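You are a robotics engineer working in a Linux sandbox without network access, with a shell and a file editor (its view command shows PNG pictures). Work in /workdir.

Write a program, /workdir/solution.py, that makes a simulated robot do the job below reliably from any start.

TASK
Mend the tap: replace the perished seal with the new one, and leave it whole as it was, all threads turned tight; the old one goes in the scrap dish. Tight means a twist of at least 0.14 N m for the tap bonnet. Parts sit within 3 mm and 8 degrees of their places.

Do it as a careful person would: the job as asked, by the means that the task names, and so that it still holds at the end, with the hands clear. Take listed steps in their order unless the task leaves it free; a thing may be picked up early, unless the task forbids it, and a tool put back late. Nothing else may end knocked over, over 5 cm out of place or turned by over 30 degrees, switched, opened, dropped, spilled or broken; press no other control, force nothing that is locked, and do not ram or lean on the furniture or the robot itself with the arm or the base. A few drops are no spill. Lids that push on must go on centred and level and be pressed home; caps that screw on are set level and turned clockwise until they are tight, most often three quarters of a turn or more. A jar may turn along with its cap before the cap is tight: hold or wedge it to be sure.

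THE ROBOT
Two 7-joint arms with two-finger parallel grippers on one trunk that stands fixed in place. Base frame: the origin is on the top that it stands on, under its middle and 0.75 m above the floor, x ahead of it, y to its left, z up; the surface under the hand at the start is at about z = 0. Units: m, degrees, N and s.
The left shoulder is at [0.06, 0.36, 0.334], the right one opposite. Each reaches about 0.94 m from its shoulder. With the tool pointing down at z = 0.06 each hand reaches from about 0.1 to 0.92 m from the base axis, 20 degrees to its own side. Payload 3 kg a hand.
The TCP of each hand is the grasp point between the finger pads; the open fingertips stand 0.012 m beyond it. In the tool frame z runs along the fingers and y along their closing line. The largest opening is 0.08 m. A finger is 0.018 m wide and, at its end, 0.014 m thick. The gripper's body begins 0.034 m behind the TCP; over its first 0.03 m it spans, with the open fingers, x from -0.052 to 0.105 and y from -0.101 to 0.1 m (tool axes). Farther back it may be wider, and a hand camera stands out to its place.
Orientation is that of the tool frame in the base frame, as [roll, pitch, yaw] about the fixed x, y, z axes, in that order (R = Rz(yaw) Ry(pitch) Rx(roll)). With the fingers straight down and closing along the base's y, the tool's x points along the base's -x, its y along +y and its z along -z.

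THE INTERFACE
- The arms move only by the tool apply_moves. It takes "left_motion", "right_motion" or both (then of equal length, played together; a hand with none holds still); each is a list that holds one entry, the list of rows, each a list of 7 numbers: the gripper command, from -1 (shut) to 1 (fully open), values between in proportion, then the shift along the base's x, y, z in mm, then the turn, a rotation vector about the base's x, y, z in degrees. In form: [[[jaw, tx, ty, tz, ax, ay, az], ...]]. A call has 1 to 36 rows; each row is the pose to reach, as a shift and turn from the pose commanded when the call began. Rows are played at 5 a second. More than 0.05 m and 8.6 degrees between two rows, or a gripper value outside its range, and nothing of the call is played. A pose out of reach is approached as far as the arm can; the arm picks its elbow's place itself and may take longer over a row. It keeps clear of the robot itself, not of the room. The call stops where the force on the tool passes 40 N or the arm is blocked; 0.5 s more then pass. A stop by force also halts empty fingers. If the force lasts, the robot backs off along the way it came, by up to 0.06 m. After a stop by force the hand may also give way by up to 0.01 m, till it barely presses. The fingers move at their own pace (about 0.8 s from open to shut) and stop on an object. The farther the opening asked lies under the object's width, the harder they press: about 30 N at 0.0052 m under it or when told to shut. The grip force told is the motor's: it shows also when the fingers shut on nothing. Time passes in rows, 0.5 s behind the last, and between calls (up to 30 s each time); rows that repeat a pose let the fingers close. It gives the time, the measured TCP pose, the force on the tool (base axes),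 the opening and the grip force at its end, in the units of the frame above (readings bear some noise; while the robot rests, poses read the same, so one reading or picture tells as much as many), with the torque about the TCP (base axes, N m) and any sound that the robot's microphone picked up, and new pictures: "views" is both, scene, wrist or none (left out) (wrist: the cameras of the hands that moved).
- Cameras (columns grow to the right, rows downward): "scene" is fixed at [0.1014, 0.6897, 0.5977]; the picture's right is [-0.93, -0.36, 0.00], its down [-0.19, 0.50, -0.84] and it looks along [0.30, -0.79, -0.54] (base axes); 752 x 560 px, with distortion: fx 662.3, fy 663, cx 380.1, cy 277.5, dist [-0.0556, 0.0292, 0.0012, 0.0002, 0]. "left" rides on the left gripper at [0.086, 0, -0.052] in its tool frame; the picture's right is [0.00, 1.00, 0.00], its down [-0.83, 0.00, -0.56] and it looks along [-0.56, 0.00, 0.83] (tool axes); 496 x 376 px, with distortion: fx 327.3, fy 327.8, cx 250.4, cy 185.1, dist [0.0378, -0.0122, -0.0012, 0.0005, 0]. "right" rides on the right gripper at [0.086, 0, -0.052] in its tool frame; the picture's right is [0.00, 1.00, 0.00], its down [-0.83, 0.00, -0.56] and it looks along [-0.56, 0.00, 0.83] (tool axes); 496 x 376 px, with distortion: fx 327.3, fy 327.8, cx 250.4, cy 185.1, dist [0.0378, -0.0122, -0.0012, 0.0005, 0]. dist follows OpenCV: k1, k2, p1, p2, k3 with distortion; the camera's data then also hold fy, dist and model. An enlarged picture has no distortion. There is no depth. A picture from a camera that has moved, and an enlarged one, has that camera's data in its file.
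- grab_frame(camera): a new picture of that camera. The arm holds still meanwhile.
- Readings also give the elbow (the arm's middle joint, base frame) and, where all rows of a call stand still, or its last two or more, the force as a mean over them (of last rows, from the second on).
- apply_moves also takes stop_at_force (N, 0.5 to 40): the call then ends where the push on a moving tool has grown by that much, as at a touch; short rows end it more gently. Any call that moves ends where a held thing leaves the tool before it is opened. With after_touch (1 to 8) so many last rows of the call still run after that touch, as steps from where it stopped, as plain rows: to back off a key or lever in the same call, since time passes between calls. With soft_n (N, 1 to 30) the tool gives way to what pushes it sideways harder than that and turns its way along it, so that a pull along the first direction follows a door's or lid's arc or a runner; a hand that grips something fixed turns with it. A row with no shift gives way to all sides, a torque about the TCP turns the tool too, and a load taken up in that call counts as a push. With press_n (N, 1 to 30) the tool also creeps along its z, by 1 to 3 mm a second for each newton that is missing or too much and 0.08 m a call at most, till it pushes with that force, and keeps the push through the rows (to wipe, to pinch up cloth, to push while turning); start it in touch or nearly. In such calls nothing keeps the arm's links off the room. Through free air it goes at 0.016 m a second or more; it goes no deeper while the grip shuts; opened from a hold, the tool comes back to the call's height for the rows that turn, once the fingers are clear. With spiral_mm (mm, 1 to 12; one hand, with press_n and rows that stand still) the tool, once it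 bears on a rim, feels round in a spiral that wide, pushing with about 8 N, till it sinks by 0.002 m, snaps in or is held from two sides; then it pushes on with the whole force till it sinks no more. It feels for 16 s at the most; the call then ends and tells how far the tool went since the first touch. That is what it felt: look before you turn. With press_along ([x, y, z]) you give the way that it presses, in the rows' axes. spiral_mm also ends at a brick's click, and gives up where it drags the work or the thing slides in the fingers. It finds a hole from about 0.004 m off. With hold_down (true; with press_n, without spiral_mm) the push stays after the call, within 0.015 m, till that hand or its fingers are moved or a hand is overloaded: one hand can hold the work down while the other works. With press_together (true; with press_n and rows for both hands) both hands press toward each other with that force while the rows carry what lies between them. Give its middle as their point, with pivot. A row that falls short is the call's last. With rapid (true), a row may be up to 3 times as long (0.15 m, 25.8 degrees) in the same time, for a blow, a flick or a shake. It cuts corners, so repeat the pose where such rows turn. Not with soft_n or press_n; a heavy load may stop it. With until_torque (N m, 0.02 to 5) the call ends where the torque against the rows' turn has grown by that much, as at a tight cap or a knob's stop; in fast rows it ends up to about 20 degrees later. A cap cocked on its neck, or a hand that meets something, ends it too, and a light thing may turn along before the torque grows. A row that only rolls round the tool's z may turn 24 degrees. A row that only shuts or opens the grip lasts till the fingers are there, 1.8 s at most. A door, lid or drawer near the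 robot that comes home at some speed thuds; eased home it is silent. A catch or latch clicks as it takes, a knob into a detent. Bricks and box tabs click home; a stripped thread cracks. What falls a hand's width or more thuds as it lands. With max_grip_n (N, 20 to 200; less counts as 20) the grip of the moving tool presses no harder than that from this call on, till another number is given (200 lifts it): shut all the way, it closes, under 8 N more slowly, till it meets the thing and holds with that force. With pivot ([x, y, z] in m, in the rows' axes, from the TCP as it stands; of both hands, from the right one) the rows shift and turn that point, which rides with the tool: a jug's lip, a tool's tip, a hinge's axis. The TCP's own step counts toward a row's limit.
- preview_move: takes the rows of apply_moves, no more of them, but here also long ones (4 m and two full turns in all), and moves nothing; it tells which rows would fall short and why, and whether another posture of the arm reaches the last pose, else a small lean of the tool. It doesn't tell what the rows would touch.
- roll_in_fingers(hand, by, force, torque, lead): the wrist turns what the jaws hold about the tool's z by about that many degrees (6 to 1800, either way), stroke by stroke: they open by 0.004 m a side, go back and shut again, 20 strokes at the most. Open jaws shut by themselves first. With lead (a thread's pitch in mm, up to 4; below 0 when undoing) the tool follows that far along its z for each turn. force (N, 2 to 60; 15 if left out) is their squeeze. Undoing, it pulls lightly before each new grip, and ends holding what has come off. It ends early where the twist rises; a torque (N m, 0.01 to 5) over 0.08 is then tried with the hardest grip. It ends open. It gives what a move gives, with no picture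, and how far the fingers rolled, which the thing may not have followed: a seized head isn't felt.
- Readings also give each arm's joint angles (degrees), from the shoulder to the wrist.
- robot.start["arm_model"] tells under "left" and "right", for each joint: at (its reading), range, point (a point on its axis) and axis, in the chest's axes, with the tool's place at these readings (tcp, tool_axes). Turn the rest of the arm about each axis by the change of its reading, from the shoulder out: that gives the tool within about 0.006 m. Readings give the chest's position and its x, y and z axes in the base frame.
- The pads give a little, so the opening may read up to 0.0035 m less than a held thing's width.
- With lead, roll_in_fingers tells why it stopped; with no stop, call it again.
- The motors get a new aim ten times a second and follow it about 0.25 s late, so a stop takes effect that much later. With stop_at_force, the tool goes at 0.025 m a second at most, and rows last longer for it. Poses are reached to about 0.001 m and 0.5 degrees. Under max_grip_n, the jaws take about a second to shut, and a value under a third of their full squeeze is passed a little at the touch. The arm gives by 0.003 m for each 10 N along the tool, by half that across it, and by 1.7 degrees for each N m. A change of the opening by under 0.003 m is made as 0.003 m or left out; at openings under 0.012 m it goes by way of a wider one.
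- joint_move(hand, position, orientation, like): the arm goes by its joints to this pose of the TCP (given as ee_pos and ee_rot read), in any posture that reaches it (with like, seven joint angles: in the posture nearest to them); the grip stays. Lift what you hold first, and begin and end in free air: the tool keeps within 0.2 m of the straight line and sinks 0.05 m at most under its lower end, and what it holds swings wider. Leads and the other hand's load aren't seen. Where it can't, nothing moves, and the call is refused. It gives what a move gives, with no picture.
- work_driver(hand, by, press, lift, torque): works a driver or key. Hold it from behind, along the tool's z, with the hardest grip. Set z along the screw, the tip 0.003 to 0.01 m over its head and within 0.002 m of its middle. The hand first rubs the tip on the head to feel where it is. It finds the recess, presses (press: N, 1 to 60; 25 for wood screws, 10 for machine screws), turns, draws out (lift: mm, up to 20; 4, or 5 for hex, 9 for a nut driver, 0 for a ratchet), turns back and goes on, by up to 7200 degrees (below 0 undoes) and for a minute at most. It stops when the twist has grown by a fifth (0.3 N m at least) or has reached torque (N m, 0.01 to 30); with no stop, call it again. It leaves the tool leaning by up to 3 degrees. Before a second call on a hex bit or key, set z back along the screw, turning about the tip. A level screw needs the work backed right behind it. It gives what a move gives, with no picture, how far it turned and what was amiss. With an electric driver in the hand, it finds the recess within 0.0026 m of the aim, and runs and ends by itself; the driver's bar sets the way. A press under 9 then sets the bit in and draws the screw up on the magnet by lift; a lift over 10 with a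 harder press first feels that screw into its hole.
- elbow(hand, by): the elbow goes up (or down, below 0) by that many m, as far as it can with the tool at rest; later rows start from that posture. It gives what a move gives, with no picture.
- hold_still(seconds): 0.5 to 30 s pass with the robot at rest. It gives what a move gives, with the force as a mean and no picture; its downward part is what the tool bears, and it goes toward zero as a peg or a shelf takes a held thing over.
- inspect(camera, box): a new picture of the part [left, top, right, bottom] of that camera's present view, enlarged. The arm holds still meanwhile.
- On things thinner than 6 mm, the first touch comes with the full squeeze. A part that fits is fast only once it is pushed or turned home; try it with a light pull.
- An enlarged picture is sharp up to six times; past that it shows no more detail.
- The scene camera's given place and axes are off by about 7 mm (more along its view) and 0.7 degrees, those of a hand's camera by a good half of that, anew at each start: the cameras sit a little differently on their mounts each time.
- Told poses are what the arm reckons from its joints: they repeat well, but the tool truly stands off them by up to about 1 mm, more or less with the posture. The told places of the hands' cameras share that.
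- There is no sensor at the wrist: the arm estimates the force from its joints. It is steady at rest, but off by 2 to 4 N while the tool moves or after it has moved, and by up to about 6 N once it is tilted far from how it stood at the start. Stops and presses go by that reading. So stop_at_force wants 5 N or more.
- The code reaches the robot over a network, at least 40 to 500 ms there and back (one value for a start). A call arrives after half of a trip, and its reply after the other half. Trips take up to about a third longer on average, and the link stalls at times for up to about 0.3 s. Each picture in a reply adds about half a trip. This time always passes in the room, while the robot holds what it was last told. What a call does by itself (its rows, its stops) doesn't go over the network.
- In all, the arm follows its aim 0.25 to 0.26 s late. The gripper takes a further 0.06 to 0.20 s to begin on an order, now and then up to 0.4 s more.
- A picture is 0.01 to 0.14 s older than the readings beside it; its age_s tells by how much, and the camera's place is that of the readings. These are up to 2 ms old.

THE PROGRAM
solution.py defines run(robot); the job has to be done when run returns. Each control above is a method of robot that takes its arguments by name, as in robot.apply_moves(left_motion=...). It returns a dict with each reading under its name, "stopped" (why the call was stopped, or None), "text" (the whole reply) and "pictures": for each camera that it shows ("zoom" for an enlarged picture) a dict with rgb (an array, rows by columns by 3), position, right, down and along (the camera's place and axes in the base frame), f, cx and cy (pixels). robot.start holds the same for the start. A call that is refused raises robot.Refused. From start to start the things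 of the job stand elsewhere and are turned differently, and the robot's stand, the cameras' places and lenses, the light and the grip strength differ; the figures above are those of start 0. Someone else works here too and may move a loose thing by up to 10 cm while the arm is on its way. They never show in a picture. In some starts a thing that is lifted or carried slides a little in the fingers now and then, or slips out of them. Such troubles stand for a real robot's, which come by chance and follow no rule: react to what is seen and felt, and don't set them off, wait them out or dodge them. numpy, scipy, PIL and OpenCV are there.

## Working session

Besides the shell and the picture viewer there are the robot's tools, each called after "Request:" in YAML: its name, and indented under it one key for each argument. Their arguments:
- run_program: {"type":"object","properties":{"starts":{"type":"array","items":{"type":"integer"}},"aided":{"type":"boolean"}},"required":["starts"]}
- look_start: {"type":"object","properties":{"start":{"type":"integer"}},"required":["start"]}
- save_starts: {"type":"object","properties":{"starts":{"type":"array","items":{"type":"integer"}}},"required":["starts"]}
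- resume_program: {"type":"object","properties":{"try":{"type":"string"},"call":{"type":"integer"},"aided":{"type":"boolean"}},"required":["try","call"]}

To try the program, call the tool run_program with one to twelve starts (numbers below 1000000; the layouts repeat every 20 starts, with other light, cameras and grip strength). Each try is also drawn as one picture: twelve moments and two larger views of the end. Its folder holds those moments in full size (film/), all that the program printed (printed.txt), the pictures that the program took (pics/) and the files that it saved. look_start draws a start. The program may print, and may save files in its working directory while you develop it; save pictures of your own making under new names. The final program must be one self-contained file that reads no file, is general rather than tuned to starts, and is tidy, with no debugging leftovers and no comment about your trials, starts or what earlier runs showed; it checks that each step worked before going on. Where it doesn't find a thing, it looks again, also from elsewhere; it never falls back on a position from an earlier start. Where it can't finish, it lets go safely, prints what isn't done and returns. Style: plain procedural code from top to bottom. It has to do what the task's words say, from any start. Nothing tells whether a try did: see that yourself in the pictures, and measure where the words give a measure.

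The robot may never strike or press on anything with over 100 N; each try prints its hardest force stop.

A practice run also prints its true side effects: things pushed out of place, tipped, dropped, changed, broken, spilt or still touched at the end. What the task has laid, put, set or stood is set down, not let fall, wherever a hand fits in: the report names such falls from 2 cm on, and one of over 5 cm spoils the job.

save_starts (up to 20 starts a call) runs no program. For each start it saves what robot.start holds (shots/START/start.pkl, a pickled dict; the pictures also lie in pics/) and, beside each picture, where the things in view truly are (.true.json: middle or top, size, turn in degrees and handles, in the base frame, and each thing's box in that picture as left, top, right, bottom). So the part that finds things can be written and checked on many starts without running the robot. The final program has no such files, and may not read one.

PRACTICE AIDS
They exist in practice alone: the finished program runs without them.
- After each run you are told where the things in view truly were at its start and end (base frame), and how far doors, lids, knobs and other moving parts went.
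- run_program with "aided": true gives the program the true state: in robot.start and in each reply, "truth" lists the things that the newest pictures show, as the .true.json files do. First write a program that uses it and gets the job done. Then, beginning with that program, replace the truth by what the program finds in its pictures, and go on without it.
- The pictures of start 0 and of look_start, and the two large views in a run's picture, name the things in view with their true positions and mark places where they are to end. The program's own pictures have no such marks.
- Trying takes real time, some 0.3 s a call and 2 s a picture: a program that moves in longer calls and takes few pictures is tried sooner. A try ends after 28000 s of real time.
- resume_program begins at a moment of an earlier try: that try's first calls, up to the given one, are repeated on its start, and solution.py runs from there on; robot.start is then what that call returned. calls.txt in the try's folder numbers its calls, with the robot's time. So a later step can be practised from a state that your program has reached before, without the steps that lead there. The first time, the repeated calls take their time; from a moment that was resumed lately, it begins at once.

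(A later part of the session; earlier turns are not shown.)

```bash
cd /workdir; cat dev/p6_job.py
```

```text
# ---------------------------------------------------------------- looking round

def twisted(hand):
    return (np.abs(arms[hand]["joints"][:3]) > (130, 70, 130)).any()


def park(robot, hand):
    """Take a hand aside and raise its elbow. An arm whose shoulder has turned about must be stretched out for that."""
    arm = arms[hand]
    if np.linalg.norm(arm["p"] - rest(hand)[0]) < 0.02:
        return
    play(robot, hand, route(hand, rest(hand)))
    if arm["joints"][1] > 0:
        shift(robot, hand, (0, SIDE[hand] * 0.28, -0.07), 0.04)
        for _ in range(2):
            take_in(robot.elbow(hand=hand, by=0.3))
        go(robot, hand, *rest(hand), 0.04)
    if abs(arm["joints"][2]) > 25:
        take_in(robot.elbow(hand=hand, by=0.3))


def travel(robot, hand, p, frame):
    """Get the other hand out of the way and take this one to a pose."""
    park(robot, OTHER[hand])
    if twisted(hand) and not arms[hand]["held"]:
        park(robot, hand)
    world.update(hand=hand, trying=(hand, p, frame))
    play(robot, hand, route(hand, (p, frame)))


def survey(robot):
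    """Look down on the bench with both hands, from another place each time. Returns the two views."""
    for _ in range(3):
        x, y = ((0.375, 0.17), (0.38, 0.3), (0.33, 0.22))[world["surveys"] % 3]
        world["surveys"] += 1
        for hand in sorted(HANDS, key=lambda hand: SIDE[hand] * arms[hand]["p"][1]):
            arms[hand]["gap"] = 0.08
            play(robot, hand, route(hand, (np.array([x, SIDE[hand] * y, 0.53]), downward(0, 30))))
        views = [wide(robot, hand) for hand in HANDS]
        for view in views:
            if "calibrated" not in arms[view["hand"]]:
                calibrate(view)
        if read_bench(views):
            return views
    raise RuntimeError("the tray, the tap or the dish is not to be seen")


def look_at(robot, hand, name, yaw):
    """Go over a part and see just how it stands."""
    for _ in range(3):
        centre = middle(name, world["parts"][name])
        arms[hand]["gap"] = 0.06
        travel(robot, hand, *viewpoint(hand, centre, yaw))
        view = zoom(robot, hand, centre, 0.035 + PARTS[name]["height"] / 4)
        if name in world["seated"]:
            find_tap(view)
            if name == "bonnet" or shows_seated(view, name):
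                return
            world["seated"].remove(name)
        pose = sight([view], name, centre)[1]
        if pose is None:
            world["misses"].append((name, centre))
            raise RuntimeError(f"the {name} is not where it was")
        world["parts"][name] = pose
        if np.linalg.norm(middle(name, pose) - centre) < 0.012:
            return


def candidates(robot, views, name):
    """Places on the bench where the overhead views hint at a part, those near its last place first."""
    last = world["last"].get(name, world["tap"])
    tiles = world["tray"][0] + lattice([-0.08, 0.08], [-0.22, 0, 0.22], [0]) @ world["tray"][1].T
    tiles = [at_height(last, 0), *tiles[np.argsort(apart(tiles, last))]]
    tried = []
    for tile in [None] * (name != "spring") + tiles:
        for view in views:
            view = view if tile is None else zoom(robot, view["hand"], tile, 0.11)
            places = [on_level(view, pixel, 0.02) for pixel in marks(view, name)]
            for p in [p for p in places if inset("tray", p) > -0.16 and p[0] < np.interp(p[1], *world["fence"].T[1::-1])][:5]:
                if all(apart(p, q) > 0.02 for q in tried):
                    tried.append(p)
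                    yield p


def seek(robot, name):
    """Find a part whose place is not known: in the tap if it was last right over that, else anywhere on the bench."""
    last = world["last"].get(name)
    if name != "bonnet" and last is not None and apart(last, world["tap"]) < 0.05:
        hand, centre = handiest(world["tap"]), at_height(world["tap"], 0.098)
        arms[hand]["gap"] = 0.06
        travel(robot, hand, *viewpoint(hand, centre, yaw_of(arms[hand]["frame"])))
        view = zoom(robot, hand, centre, 0.045)
        find_tap(view)
        if shows_seated(view, name):
            world["seated"].add(name)
            set_tap(world["tap"])
            return
    best = (0, None)
    for count, p in enumerate(candidates(robot, survey(robot), name)):
        score, pose = sight([zoom(robot, hand, p, 0.06) for hand in HANDS], name, p)
        if pose is not None:
            score -= 0.08 * sum(who == name and apart(q, middle(name, pose)) < 0.02 for who, q in world["misses"])
            best = max(best, (score, pose), key=lambda found: found[0])
        if best[0] > 0.35 - 0.004 * count:
            break
    if best[1] is None:
        raise RuntimeError(f"the {name} is not to be seen")
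    world["parts"][name] = best[1]


def get_bearings(robot):
    """Find the bench's things and the tap's handle, and true up the cameras on the bonnet."""
    for hand in HANDS:
        shift(robot, hand, max(0.33 - arms[hand]["p"][2], 0) * Z, 0.03)
    views = survey(robot)
    world["seated"] = {"bonnet", "spring", "old seal"}
    set_tap(world["tap"])
    look_at(robot, handiest(world["tap"]), "bonnet", 0)
    pose = world["parts"]["bonnet"]
    for view in views:
        true_up(view, BONNET, *pose)
    read_bench(views)
    world["parts"]["bonnet"] = pose
    world.update(handle=heading(pose[1][:, 0]), wound=THREAD)
    for p in candidates(robot, views, "new seal"):
        world["parts"]["new seal"] = at_height(p, floor_at(p)), np.eye(3)
        break


# ---------------------------------------------------------------- the bonnet's thread

# The thread's length in degrees, its lead, and a twist that is safely over the 0.14 N m asked for.
THREAD, LEAD, TIGHT = 1080, 0.002, 0.21


def wrist_angle(hand):
    return wrap(yaw_of(arms[hand]["frame"]) - middle_yaw(hand, world["tap"]))


def handle_height():
    return PARTS["bonnet"]["seat"] + PARTS["bonnet"]["grip"] + LEAD * np.clip(THREAD - world["wound"], 0, THREAD) / 360


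def roll(robot, hand, by, lead=0.0, pace=20, **options):
    p, frame = arms[hand]["aim"]
    angles = np.linspace(0, by, int(abs(by) / pace) + 2)[1:]
    play(robot, hand, [(p + lead * angle / 360 * Z, turn(Z, angle) @ frame) for angle in angles], **options)


def wind(robot, hand, by, **options):
    """Turn the gripped bonnet clockwise along its thread, and count how far it went."""
    before = wrist_angle(hand)
    roll(robot, hand, -by, LEAD, **options)
    world["wound"] += before - wrist_angle(hand)


def ungrip(robot, hand):
    """Let go of the handle. Returns the clockwise twist that the hand had on it."""
    before = arms[hand]["torque"][2]
    jaws(robot, hand, 0.036)
    return before - arms[hand]["torque"][2]


def regrip(robot, hand, by, force):
    """Turn the open hand and take the handle again."""
    arm = arms[hand]
    frame = downward(yaw_of(arm["frame"]) + by)
    roll(robot, hand, by)
    go(robot, hand, at_height(world["tap"], handle_height()), frame)
    jaws(robot, hand, 0, soft_n=4, max_grip_n=force)
    if not 0.006 < arm["opening"] < 0.012:
        raise RuntimeError("the fingers are not on the handle")


def holds_fast(robot, hand):
    """Try the gripped bonnet with a light pull."""
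    pose = arms[hand]["aim"]
    fast = shift(robot, hand, 0.005 * Z, 0.0015, stop_at_force=7)
    if fast:
        go(robot, hand, *pose)
    return fast


def unscrew(robot, hand):
    """Turn the gripped bonnet till it lifts. A thread that has only just caught must be turned in a little before it comes off."""
    for _ in range(16):
        if world["wound"] < -15:
            if not holds_fast(robot, hand):
                return
            wind(robot, hand, 40, until_torque=0.4)
            world["wound"] = 120
        if wrist_angle(hand) > 70:
            ungrip(robot, hand)
            regrip(robot, hand, -180, 40)
        wind(robot, hand, -min(90 - wrist_angle(hand), world["wound"] + 25), until_torque=0.45)
        if arms[hand]["opening"] > 0.012:
            break
    raise RuntimeError("the bonnet does not come off")


def screw_down(robot, hand):
    """Press the bonnet onto its thread and turn it till it is tight, with a grip so light that it cannot overdo it."""
    world["wound"] = 0
    if arms[hand]["p"][2] > handle_height() + 0.005:
        ungrip(robot, hand)
        regrip(robot, hand, 0, 20)
    while world["wound"] < 200:
        wind(robot, hand, wrist_angle(hand) + 90, pace=15, press_n=6)
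        ungrip(robot, hand)
        regrip(robot, hand, 180, 20)
    if not holds_fast(robot, hand):
        world["wound"] = 0
        shift(robot, hand, -0.005 * Z, 0.002)
        raise RuntimeError("the bonnet's thread did not catch")
    for _ in range(25):
        if world["wound"] < THREAD - 25:
            wind(robot, hand, min(wrist_angle(hand) + 90, THREAD - 15 - world["wound"]), until_torque=0.4)
        if world["wound"] >= THREAD - 25:
            wind(robot, hand, max(THREAD - world["wound"], 0) + 6, pace=2)
        twist = ungrip(robot, hand)
        note("wound", world["wound"], twist)
        if twist > TIGHT and world["wound"] > THREAD:
            return
        if twist > 2 * TIGHT:
            break
        regrip(robot, hand, 180 * (wrist_angle(hand) < -80), 20)
    raise RuntimeError("the bonnet did not come tight at the end of its thread")


# ---------------------------------------------------------------- moving the parts

def pick(robot, hand, grasp):
    arm, name, (p, frame) = arms[hand], grasp["name"], grasp["pose"]
    in_tap = on_tap(world["parts"][name])
    arm["gap"] = grasp["gap"]
    travel(robot, hand, p - 0.045 * frame[:, 2], frame)
    world["trying"] = hand, p, frame
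    go(robot, hand, p, frame, 0.004, stop_at_force=8)
    if np.linalg.norm(arm["p"] - p) > 0.003:
        raise RuntimeError(f"the fingers met something on their way to the {name}")
    jaws(robot, hand, 0, max_grip_n=20 if name == "old seal" else 40, **({"soft_n": 4} if in_tap else {}))
    least = 0.004 if grasp["kind"][0] == "loose" else 0.75 * grasp["width"] - 0.0015
    if not least < arm["opening"] < grasp["width"] + 0.003:
        world["misses"].append((name, p))
        raise RuntimeError(f"the fingers did not close on the {name}")
    world["seated"].discard(name)
    if in_tap and name == "bonnet":
        unscrew(robot, hand)
    del world["parts"][name]
    arm["held"] = {**grasp, "pose": (arm["p"], arm["frame"])}
    shift(robot, hand, -(0.06 + 0.02 * in_tap) * frame[:, 2])


def release(robot, hand):
    """Open the fingers and draw back."""
    arm = arms[hand]
    arm["held"] = None
    jaws(robot, hand, max(arm["gap"], arm["opening"] + 0.016 * (arm["gap"] == 0)))
    shift(robot, hand, -0.045 * arm["frame"][:, 2])


def set_down(robot, hand, p, frame):
    """Lower the held part to this tool pose, till it touches, and let go."""
    arm, held = arms[hand], arms[hand]["held"]
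    world["trying"] = hand, p, frame
    if not go(robot, hand, p + 0.012 * Z, frame, 0.005, stop_at_force=8):
        go(robot, hand, p - 0.003 * Z, frame, 0.0015, stop_at_force=5)
    note("set", 1000 * (arm["p"] - p))
    if arm["p"][2] > p[2] + 0.012:
        raise RuntimeError(f"something is in the way of the {held['name']}")
    world["parts"][held["name"]] = carried(held, p, frame)
    release(robot, hand)


def insert(robot, hand):
    """Lower the held part into the tap; where it meets a rim too early, feel for the way in or try a little to the side."""
    arm, held = arms[hand], arms[hand]["held"]
    name = held["name"]
    clear, home, leeway = {"new seal": (0.101, NECK_Z, 0.005), "spring": (0.128, 0.087, 0.0045), "bonnet": (0.128, 0.087, 0.0035)}[name]
    find_tap(zoom(robot, hand, at_height(world["tap"], 0.09), 0.04))
    offsets = [(0, 0), (1.5, 0), (-1.5, 0), (0, 1.2), (0, -1.2), (3, 0), (-3, 0), (2, 1), (-2, -1), (2, -1), (-2, 1)]
    slid = False
    while offsets:
        x, y = offsets.pop(0)
        frame = turn(Z, heading(arm["aim"][1] @ held["frame"][:, 0])) @ held["frame"].T
        p = world["tap"] + frame @ (np.array([x, y, 0]) / 1000 - held["p"])
        go(robot, hand, p + clear * Z, frame, 0.008)
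        go(robot, hand, p + (home - 0.004) * Z, frame, 0.0016, stop_at_force=6)
        note("insert", x, y, 1000 * (arm["p"] - p - home * Z))
        if name == "new seal" and arm["p"][2] - p[2] > home + leeway:
            play(robot, hand, [arm["aim"]] * 3, press_n=8, spiral_mm=4)
            note("spiral", 1000 * (arm["p"] - p - home * Z))
        if arm["p"][2] - p[2] < home + leeway:
            return
        shift(robot, hand, (p[2] + clear + SLIDE - arm["p"][2]) * Z, 0.008)
        if has_slid(robot, hand) and not slid:
            slid, offsets = True, [(0, 0), *offsets]
    raise RuntimeError(f"the {name} does not go into the tap")


def put(robot, hand, goal):
    """Take the held part to its goal, or to a free spot from which it can go on."""
    held = arms[hand]["held"]
    name = held["name"]
    for _ in range(5):
        _, (p, frame), place = destination(hand, held, goal, obstacles())
        if place == "tap" and name == "bonnet":
            centre = middle_yaw(hand, p) + 40
            frame = downward(centre + wrap(world["handle"] - centre, 180))
        travel(robot, hand, p + 0.045 * Z, frame)
        if has_slid(robot, hand):
            continue
        if place == "tap":
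            insert(robot, hand)
            arms[hand]["held"], world["last"][name] = None, p
            if name == "bonnet":
                screw_down(robot, hand)
            world["seated"].add(name)
            set_tap(world["tap"])
            return release(robot, hand)
        view, before = wide(robot, hand), world["dish"]
        if place == "dish" and not find_rim([view], "dish", before[0], heading(before[1][:, 0]) + np.arange(-9, 10, 3)):
            raise RuntimeError("the dish is not where it was")
        patch = at_height(middle(name, carried(held, p, frame)), 0) + np.vstack([ring(r, TRAY_Z) for r in (0.005, 0.012, 0.02)])
        green = coloured(sample(view, patch), "green").mean()
        note("spot", green, apart(world["dish"][0], before[0]))
        if floor_at(patch[0]) == TRAY_Z and held["kind"][0] == "straight" and green < 0.7:
            world["bumps"] = np.vstack([world["bumps"], patch + 0.04 * Z])
        elif apart(world["dish"][0], before[0]) < 0.008:
            return set_down(robot, hand, p, frame)
    raise RuntimeError(f"there is no clear place for the {name}")


def let_go(robot):
    """After a trouble, set down what the working hand still holds and get it clear."""
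    hand = world["hand"]
    for attempt in range(4):
        try:
            if arms[hand]["held"]:
                shift(robot, hand, 0.04 * Z)
                put(robot, hand, "aside")
            elif arms[hand]["gap"] == 0 or (arms[hand]["p"][2] < 0.16 and not attempt):
                release(robot, hand)
            return park(robot, hand)
        except (RuntimeError, robot.Refused) as trouble:
            print("Trouble:", trouble)
            world["balked"].append(world["trying"])


def is_at(name, goal):
    pose = world["parts"][name]
    if goal == "dish":
        return inset("dish", skin(name, *pose)).min() > 0
    return name in world["seated"] if goal == "tap" else not on_tap(pose)


def bring(robot, name, goal):
    """Bring a part aside, to the dish or to the tap, in as many moves as that takes. False if it did not get there."""
    for _ in range(12):
        try:
            if name not in world["parts"]:
                seek(robot, name)
            if is_at(name, goal):
                return True
            hand, grasp = plan(name, goal)
            look_at(robot, hand, name, yaw_of(grasp["pose"][1]))
            hand, grasp = plan(name, goal)
            pick(robot, hand, grasp)
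            put(robot, hand, goal)
            look_at(robot, hand, name, yaw_of(arms[hand]["frame"]))
        except (RuntimeError, robot.Refused) as trouble:
            print("Trouble:", trouble)
            world["balked"].append(world["trying"])
            let_go(robot)
            world["seated"].discard(name)
            if name in world["parts"]:
                world["last"][name] = middle(name, world["parts"].pop(name))
    return False


def run(robot):
    steps = [("bonnet", "aside", "take the bonnet off"), ("spring", "aside", "take the spring out"),
             ("old seal", "dish", "put the perished seal in the scrap dish"), ("new seal", "tap", "fit the new seal"),
             ("spring", "tap", "put the spring back"), ("bonnet", "tap", "screw the bonnet on tight")]
    begin(robot)
    try:
        get_bearings(robot)
        while steps and bring(robot, *steps[0][:2]):
            steps.pop(0)
        for hand in (world["hand"], OTHER[world["hand"]]):
            park(robot, hand)
    except (RuntimeError, robot.Refused) as trouble:
        print("Trouble:", trouble)
    print("Not done: " + "; ".join(step[2] for step in steps) if steps else "The tap is mended.")
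```

```bash
cd /workdir; cat dev/p2_survey.py dev/p3_fit.py
```

```text
# ---------------------------------------------------------------- pictures

def view_of(hand, picture):
    """A picture with its lens and with the camera's pose, as the tool and the mount give it."""
    arm = arms[hand]
    view = {"hand": hand, "tool": (arm["p"], arm["frame"]), "rgb": picture["rgb"], "dist": np.array(picture.get("dist", np.zeros(5))),
            "focal": np.array([picture["f"], picture.get("fy", picture["f"])]), "centre": np.array([picture["cx"], picture["cy"]])}
    mount(view, *arm["mount"])
    return view


def mount(view, place, axes):
    """Take it that the view's camera sits on its tool at this place and with these axes."""
    p, frame = view["tool"]
    arms[view["hand"]]["mount"] = place, axes
    view.update(position=p + frame @ place, axes=frame @ axes)


def wide(robot, hand):
    return view_of(hand, robot.grab_frame(camera=hand)["pictures"][hand])


def zoom(robot, hand, p, radius):
    """An enlarged view of what lies round a point."""
    view = view_of(hand, robot.start["pictures"][hand])
    size = np.array(view["rgb"].shape[1::-1])
    half = size * min(0.5, radius * view["focal"][0] / max((p - view["position"]) @ view["axes"][:, 2], 0.05) / size[1])
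    centre = np.clip(project(view, p), half, size - half)
    box = np.r_[centre - half, centre + half].astype(int).tolist()
    return view_of(hand, robot.inspect(camera=hand, box=box)["pictures"]["zoom"])


def project(view, points):
    local = (points - view["position"]) @ view["axes"]
    depth = np.maximum(local[..., 2], 1e-3)
    x, y = local[..., 0] / depth, local[..., 1] / depth
    k1, k2, p1, p2, k3 = view["dist"]
    r2 = np.minimum(x * x + y * y, 1.5)
    gain = 1 + r2 * (k1 + r2 * (k2 + r2 * k3)) + np.clip(2 * p1 * y + 2 * p2 * x, -0.1, 0.1)
    return view["centre"] + view["focal"] * np.stack([x * gain + p2 * r2, y * gain + p1 * r2], -1)


def on_level(view, pixel, z):
    """The point at height z that a pixel shows."""
    bent = (np.asarray(pixel, float) - view["centre"]) / view["focal"]
    ray = view["axes"] @ np.r_[cv2.undistortPoints(bent.reshape(1, 1, 2), np.eye(3), view["dist"]).ravel(), 1]
    return view["position"] + ray * (z - view["position"][2]) / min(ray[2], -0.01)


def tints(view, blur=1.0):
    """Log red/green, log blue/green and log brightness."""
    logs = np.log(cv2.GaussianBlur(view["rgb"].astype(np.float32), (0, 0), blur) + 4)
    cast = arms[view["hand"]].get("cast", (0, 0))
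    return np.dstack([logs[..., 0] - logs[..., 1] - cast[0], logs[..., 2] - logs[..., 1] - cast[1], logs[..., 1]]).astype(np.float32)


def coloured(tint, colour):
    red, blue = tint[..., 0], tint[..., 1]
    if colour == "green":
        return (red < -0.17) & (blue < -0.08)
    if colour == "grey":
        return (np.abs(red) < 0.15) & (np.abs(blue) < 0.13)
    if colour == "blue":
        return (blue - red > 0.45) & (blue > 0.05)
    if colour == "brown":
        return (red - blue > 0.6) & (blue < -0.42)
    return (red > 0.5) & (blue > -0.2)


def blobs(mask, least):
    """The mask's connected patches, largest first."""
    count, labels, stats, _ = cv2.connectedComponentsWithStats(mask.astype(np.uint8))
    return [labels == i for i in sorted(range(1, count), key=lambda i: -stats[i, 4]) if stats[i, 4] >= least]


def opened(mask, size):
    return cv2.morphologyEx(mask.astype(np.uint8), cv2.MORPH_OPEN, cv2.getStructuringElement(cv2.MORPH_ELLIPSE, (size, size))) > 0


def middle_of(mask):
    return np.argwhere(mask).mean(0)[::-1]


# ---------------------------------------------------------------- fitting shapes to edges

def strokes(starts, ends, spacing=0.0015):
    """Points along straight edges, each with the edge's direction."""
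    rows = [np.zeros((0, 6))]
    for a, b in zip(starts, ends):
        count = int(np.linalg.norm(b - a) / spacing + 0.7)
        shares = (np.arange(count)[:, None] + 0.5) / max(count, 1)
        rows.append(np.hstack([a + shares * (b - a), np.tile(unit(b - a), (count, 1))]))
    return np.vstack(rows)


def lathe(profile, block=None, core=()):
    """A turned shape from its (radius, height) profile in mm, perhaps with a convex block's corners
    or with a core that hides edges but has none."""
    section = np.zeros((480, 160), np.uint8)
    cv2.fillPoly(section, [np.round(5 * np.array([*profile, *core]) + (0, 100)).astype(np.int32)], 1)
    return {"profile": np.array(profile) / 1000, "section": cv2.erode(section, np.ones((3, 3), np.uint8)), "block": block}


def outline(shape, eye):
    """The shape's edges that an eye sees, as rows of point and direction, all in the shape's frame."""
    if "edges" in shape:
        return shape["edges"]
    rows, bearing = [], np.arctan2(eye[1], eye[0])
    for (r0, s0), (r1, s1) in zip(shape["profile"], shape["profile"][1:]):
        a = bearing + np.linspace(0, 2 * np.pi, int(r0 / 0.00024), endpoint=False)
        rows.append(np.column_stack([r0 * np.cos(a), r0 * np.sin(a), s0 + 0 * a, -np.sin(a), np.cos(a), 0 * a]))
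        grazing = (r0 + (r1 - r0) / (s1 - s0) * (eye[2] - s0)) / np.hypot(*eye[:2]) if s1 > s0 else 1
        if abs(grazing) < 1:
            ways = [np.array([np.cos(a), np.sin(a), 0]) for a in bearing + np.arccos(grazing) * np.array([-1, 1])]
            rows.append(strokes([r0 * way + s0 * Z for way in ways], [r1 * way + s1 * Z for way in ways]))
    rows = np.vstack(rows)
    if shape["block"] is not None:
        across = np.linalg.svd(eye[None])[2][1:]
        flat, others = (((p - eye) @ across.T / ((p - eye) @ eye)[:, None]).astype(np.float32) for p in (shape["block"], rows[:, :3]))
        rim = cv2.convexHull(flat, returnPoints=False).ravel()
        sides, offsets = flat[np.roll(rim, 1)] - flat[rim], others[:, None] - flat[rim]
        covered = (sides[:, 0] * offsets[..., 1] < sides[:, 1] * offsets[..., 0]).all(1)
        rows = np.vstack([rows[~covered], strokes(shape["block"][rim], shape["block"][np.roll(rim, 1)], 0.001)])
    rays = rows[:, None, :3] + np.geomspace(0.0006, 0.06, 26)[:, None] * ((eye - rows[:, :3]) / np.linalg.norm(eye))[:, None]
    heights = np.clip(np.round(5000 * rays[..., 2] + 100), 0, 479).astype(int)
    radii = np.clip(np.round(5000 * np.hypot(rays[..., 0], rays[..., 1])), 0, 159).astype(int)
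    return rows[~shape["section"][heights, radii].any(1)]


def trace(view, shape, p, frame):
    """The shape's outline in a view: its points, their normals in the picture and the pixels to a metre."""
    rows = outline(shape, (view["position"] - p) @ frame)
    points = p + rows[:, :3] @ frame.T
    along = project(view, points + 1e-4 * rows[:, 3:] @ frame.T) - project(view, points)
    normals = along[:, ::-1] * (1, -1) / (np.linalg.norm(along, axis=1, keepdims=True) + 1e-9)
    return points, normals, view["focal"][0] / max((points.mean(0) - view["position"]) @ view["axes"][:, 2], 0.02)


def contrast(view, pixels, ways, blur):
    """How much the colour changes across these pixels along these ways."""
    if blur not in view:
        view[blur] = np.log(cv2.GaussianBlur(view["rgb"].astype(np.float32), (0, 0), blur) + 60)
    ahead, behind = (cv2.remap(view[blur], (pixels + sign * blur * ways).astype(np.float32), None, cv2.INTER_LINEAR,
                               borderValue=(np.nan,) * 3) for sign in (1, -1))
    return np.nan_to_num(np.linalg.norm(ahead - behind, axis=-1))


def match_edges(view, shape, p, frame, shifts):
    """The score and the place of the shift that lays the shape's outline best on edges."""
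    points, normals, scale = trace(view, shape, p, frame)
    points, normals = points[::1 + len(points) // 150], normals[::1 + len(points) // 150]
    pixels = project(view, points + shifts[:, None])
    blur = float(np.clip(round(0.001 * scale) / 2, 1, 3))
    edge = np.maximum(contrast(view, pixels, normals, blur) - contrast(view, pixels, normals[:, ::-1] * (1, -1), blur), 0)
    scores = (edge / (edge + 0.08)).mean(1)
    return scores.max(), p + shifts[scores.argmax()]


def fit(sights, p, frame, slack, first=None, axes=None):
    """Settle a pose on the edges in some (view, shape) pairs; slack is how far it may shift (m) and turn (degrees)
    in its own axes. Returns the pose and the share of the outline that found an edge."""
    def posed(change):
        return p + axes @ change[:3], turn(axes @ change[3:]) @ frame

    slack, axes = np.array(slack), frame if axes is None else axes
    change = np.r_[np.zeros(3) if first is None else (first - p) @ axes, np.zeros(3)]
    for reach in (0.0012, 0.001, 0.0008, 0.0006, 0.0005, 0.0004, 0.0004):
        slopes, gaps, weights = [], [], []
        for view, shape in sights:
            points, normals, scale = trace(view, shape, *posed(change))
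            pixels = project(view, points)
            width = max(reach * scale, 1.0)
            steps = np.linspace(-2.5 * width, 2.5 * width, 41)
            edge = contrast(view, pixels + steps[:, None, None] * normals, normals, 1.2)
            peaks = edge[1:-1] * (edge[1:-1] >= edge[:-2]) * (edge[1:-1] > edge[2:])
            nearest = (peaks * np.exp(-0.5 * (steps[1:-1, None] / width) ** 2)).argmax(0)
            gap, strength = steps[1:-1][nearest], peaks[nearest, np.arange(len(points))]
            local = (points - posed(change)[0]) @ posed(change)[1]
            nudged = [posed(change + 0.01 * nudge) for nudge in np.diag(slack)]
            slopes.append(np.array([((project(view, q + local @ f.T) - pixels) * normals).sum(1) for q, f in nudged]).T * 100 / scale)
            gaps.append(gap / scale)
            weights.append(strength ** 2 / (strength ** 2 + 0.06 ** 2) / (1 + (1.5 * gap / width) ** 4))
        slopes, gaps, weights = np.vstack(slopes), np.concatenate(gaps), np.concatenate(weights)
        pull = slopes.T * weights / 0.0005 ** 2
        change = change + slack * np.linalg.solve(pull @ slopes + np.eye(6), pull @ gaps - change / slack)
    return (*posed(change), weights.mean())


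def find_level(view, shape, p, yaws, reach, step):
    """The score and the pose of a shape that stands level at p's height, within reach of p."""
    steps = np.arange(-reach, reach + 1e-4, step)
    (score, p), frame = max(((match_edges(view, shape, p, turn(Z, yaw), lattice(steps, steps, [0])), turn(Z, yaw))
                             for yaw in yaws), key=lambda found: found[0][0])
    for _ in range(2):
        p, frame, _ = fit([(view, shape)], p, frame, [0.01, 0.01, 1e-5, 0.01, 0.01, 5 if len(yaws) > 1 else 0.01])
    return score, (p, frame)


def finger_edges(opening):
    """Where the dark pads meet the fingers, in the tool frame."""
    half, back, tip = 0.0087, -0.0049, 0.0091
    starts, ends = [], []
    for side in (1, -1):
        inner, outer = side * (opening / 2 + 0.003), side * (opening / 2 + 0.0098)
        starts += [(half, outer, back + 0.001), (half - 0.001, outer, back), (half, inner, tip)]
        ends += [(half, outer, tip - 0.001), (0.001 - half, outer, back), (half, outer - side * 0.001, tip)]
    return {"edges": strokes(np.array(starts), np.array(ends), 0.0005)}


def calibrate(view):
    """Correct the camera's mount so that it shows the fingers where they are."""
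    arm = arms[view["hand"]]
    fingers = finger_edges(arm["opening"])
    steps = np.linspace(-0.009, 0.009, 19)
    first = match_edges(view, fingers, arm["p"], arm["frame"], lattice(steps, steps, steps))[1]
    p, frame, found = fit([(view, fingers)], arm["p"], arm["frame"], [0.005] * 3 + [0.4] * 3, first)
    if found > 0.45:
        arm["calibrated"] = True
        mount(view, (view["position"] - p) @ frame, frame.T @ view["axes"])


def true_up(view, shape, p, frame):
    """Swing the camera's mount about the fingers till a far view shows a shape where it was found from close by."""
    score, (seen, _) = find_level(view, shape, p, [heading(frame[:, 0])], 0.012, 0.001)
    if score > 0.38:
        swing = turn(np.degrees(np.cross(*(unit((q - view["tool"][0]) @ view["tool"][1]) for q in (seen, p)))))
        mount(view, *(swing @ old for old in arms[view["hand"]]["mount"]))


# ---------------------------------------------------------------- reading the bench

TRAY_Z, DISH_Z, PLATE_Z, NECK_Z = 0.005, 0.009, 0.017, 0.075
RIMS = {"tray": (0.52, 0.24, 0.015), "plate": (0.14, 0.115, PLATE_Z), "dish": (0.1, 0.08, 0.026)}
LEAFLET_DEPTH = 0.215
TRAY_TINT = np.array([-0.32, -0.225])
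CELL = 0.002
GRID = np.stack(np.meshgrid(np.arange(0.02, 0.58, CELL), np.arange(-0.56, 0.56, CELL), [TRAY_Z], indexing="ij"), -1)[:, :, 0]


def rim_of(name, inward=0.0):
    """The top edge of the tray, the stand's plate or the dish, in its own frame; x is its short way."""
    length, width, z = RIMS[name]
    corners = np.array([(1, 1, 1), (-1, 1, 1), (-1, -1, 1), (1, -1, 1)]) * (width / 2 - inward, length / 2 - inward, z)
    return strokes(corners, np.roll(corners, 1, 0), 0.005)


def inset(name, points):
    """How far points lie inside that edge."""
    p, frame = world[name]
    return (np.array(RIMS[name][1::-1]) / 2 - np.abs(((points - p) @ frame)[..., :2])).min(-1)


def floor_at(points):
    return np.select([inset(name, points) > 0 for name in ("plate", "dish", "tray")], [PLATE_Z, DISH_Z, TRAY_Z], 0.0)[()]


def find_rim(views, name, p, yaws):
    """Look for that edge near p and note where it is. False if it does not show."""
    view = min(views, key=lambda view: apart(view["position"], p))
    score, pose = find_level(view, {"edges": rim_of(name)}, at_height(p, 0), yaws, 0.03, 0.002)
    note(name, score)
    if score > 0.4:
        world[name] = pose
    return score > 0.4


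def set_tap(p):
    """Note where the tap's axis is; its stand and the parts in it go with it."""
    frame = world["plate"][1]
    world.update(tap=at_height(p, 0), plate=(at_height(p, 0) + 0.0075 * frame[:, 0], frame))
    for name in world["seated"]:
        world["parts"][name] = at_height(p, PARTS[name]["seat"]), np.eye(3)


def plan_of(views):
    """The tints of the bench as seen from above, each cell from the camera most nearly over it, and its uneven cells."""
    plan, nearest = np.full(GRID.shape, np.nan, np.float32), np.full(GRID.shape[:2], np.inf)
    rough = np.zeros(GRID.shape[:2], bool)
    for view in views:
        pixels = project(view, GRID).astype(np.float32)
        height, width = view["rgb"].shape[:2]
        distance = np.linalg.norm(GRID - view["position"], axis=-1)
        better = (pixels > 1).all(-1) & (pixels < (width - 2, 0.75 * height)).all(-1) & (distance < nearest)
        seen = cv2.remap(tints(view, 0.8), pixels, None, cv2.INTER_LINEAR, borderMode=cv2.BORDER_REPLICATE)
        dips = cv2.morphologyEx(seen[..., 2], cv2.MORPH_BLACKHAT, np.ones((9, 9), np.uint8))
        plan[better], nearest[better], rough[better] = seen[better], distance[better], dips[better] > 0.11
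    return plan, rough


def read_bench(views):
    """Find the tray, the tap, the dish and the leaflet, with the wall behind it, in overhead views. False if one is missing."""
    for view in views:
        tint = tints(view)
        green = (tint[..., 0] < -0.22) & (tint[..., 1] < 0)
        if "cast" not in arms[view["hand"]] and green.sum() > 1000:
            arms[view["hand"]]["cast"] = np.median(tint[green][:, :2], 0) - TRAY_TINT
    plan, rough = plan_of(views)
    trays, grey = blobs(opened(coloured(plan, "green"), 3), 0.03 / CELL ** 2), coloured(plan, "grey")
    if not trays:
        return False
    centre, size, angle = cv2.minAreaRect((1000 * GRID[trays[0]][:, :2]).astype(np.float32))
    world["tray"] = np.r_[centre, 0] / 1000, turn(Z, angle + 90 * (size[0] > size[1]))
    paper = opened(grey & (inset("tray", GRID) < -0.004) & (GRID[..., 0] > world["tray"][0][0]), 5)
    paper[-1] = True
    paper = blobs(paper | (np.isnan(plan[..., 0]) & (GRID[..., 0] > 0.4)), 1)[0]
    world["fence"] = GRID[paper.argmax(0), np.arange(GRID.shape[1])][::6]
    world["wall"] = world["fence"][np.abs(world["fence"][:, 1] - world["tray"][0][1]) < 0.25, 0].min() + LEAFLET_DEPTH
    grey &= ~np.maximum.accumulate(paper) & (inset("tray", GRID) > -0.12)
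    grey &= np.all([apart(GRID, arm["model"]["point"][0]) > 0.12 for arm in arms.values()], 0)
    for name, side in (("plate", 0.115), ("dish", 0.08)):
        cover = cv2.blur(grey.astype(np.float32), (int(side / CELL),) * 2)
        if not find_rim(views, name, GRID.reshape(-1, 3)[cover.argmax()], range(-90, 90, 3)):
            return False
        grey &= inset(name, GRID) < -0.015
    tap = world["plate"][0] - 0.0075 * world["plate"][1][:, 0]
    set_tap(tap if apart(tap, world["tap"]) > 0.012 else world["tap"])
    rough &= trays[0] & (inset("tray", GRID) > 0.012) & (inset("plate", GRID) < -0.01) & (inset("dish", GRID) < -0.015)
    if not world["last"]:
        world["bumps"] = GRID[rough] + 0.008 * Z
    return True
```

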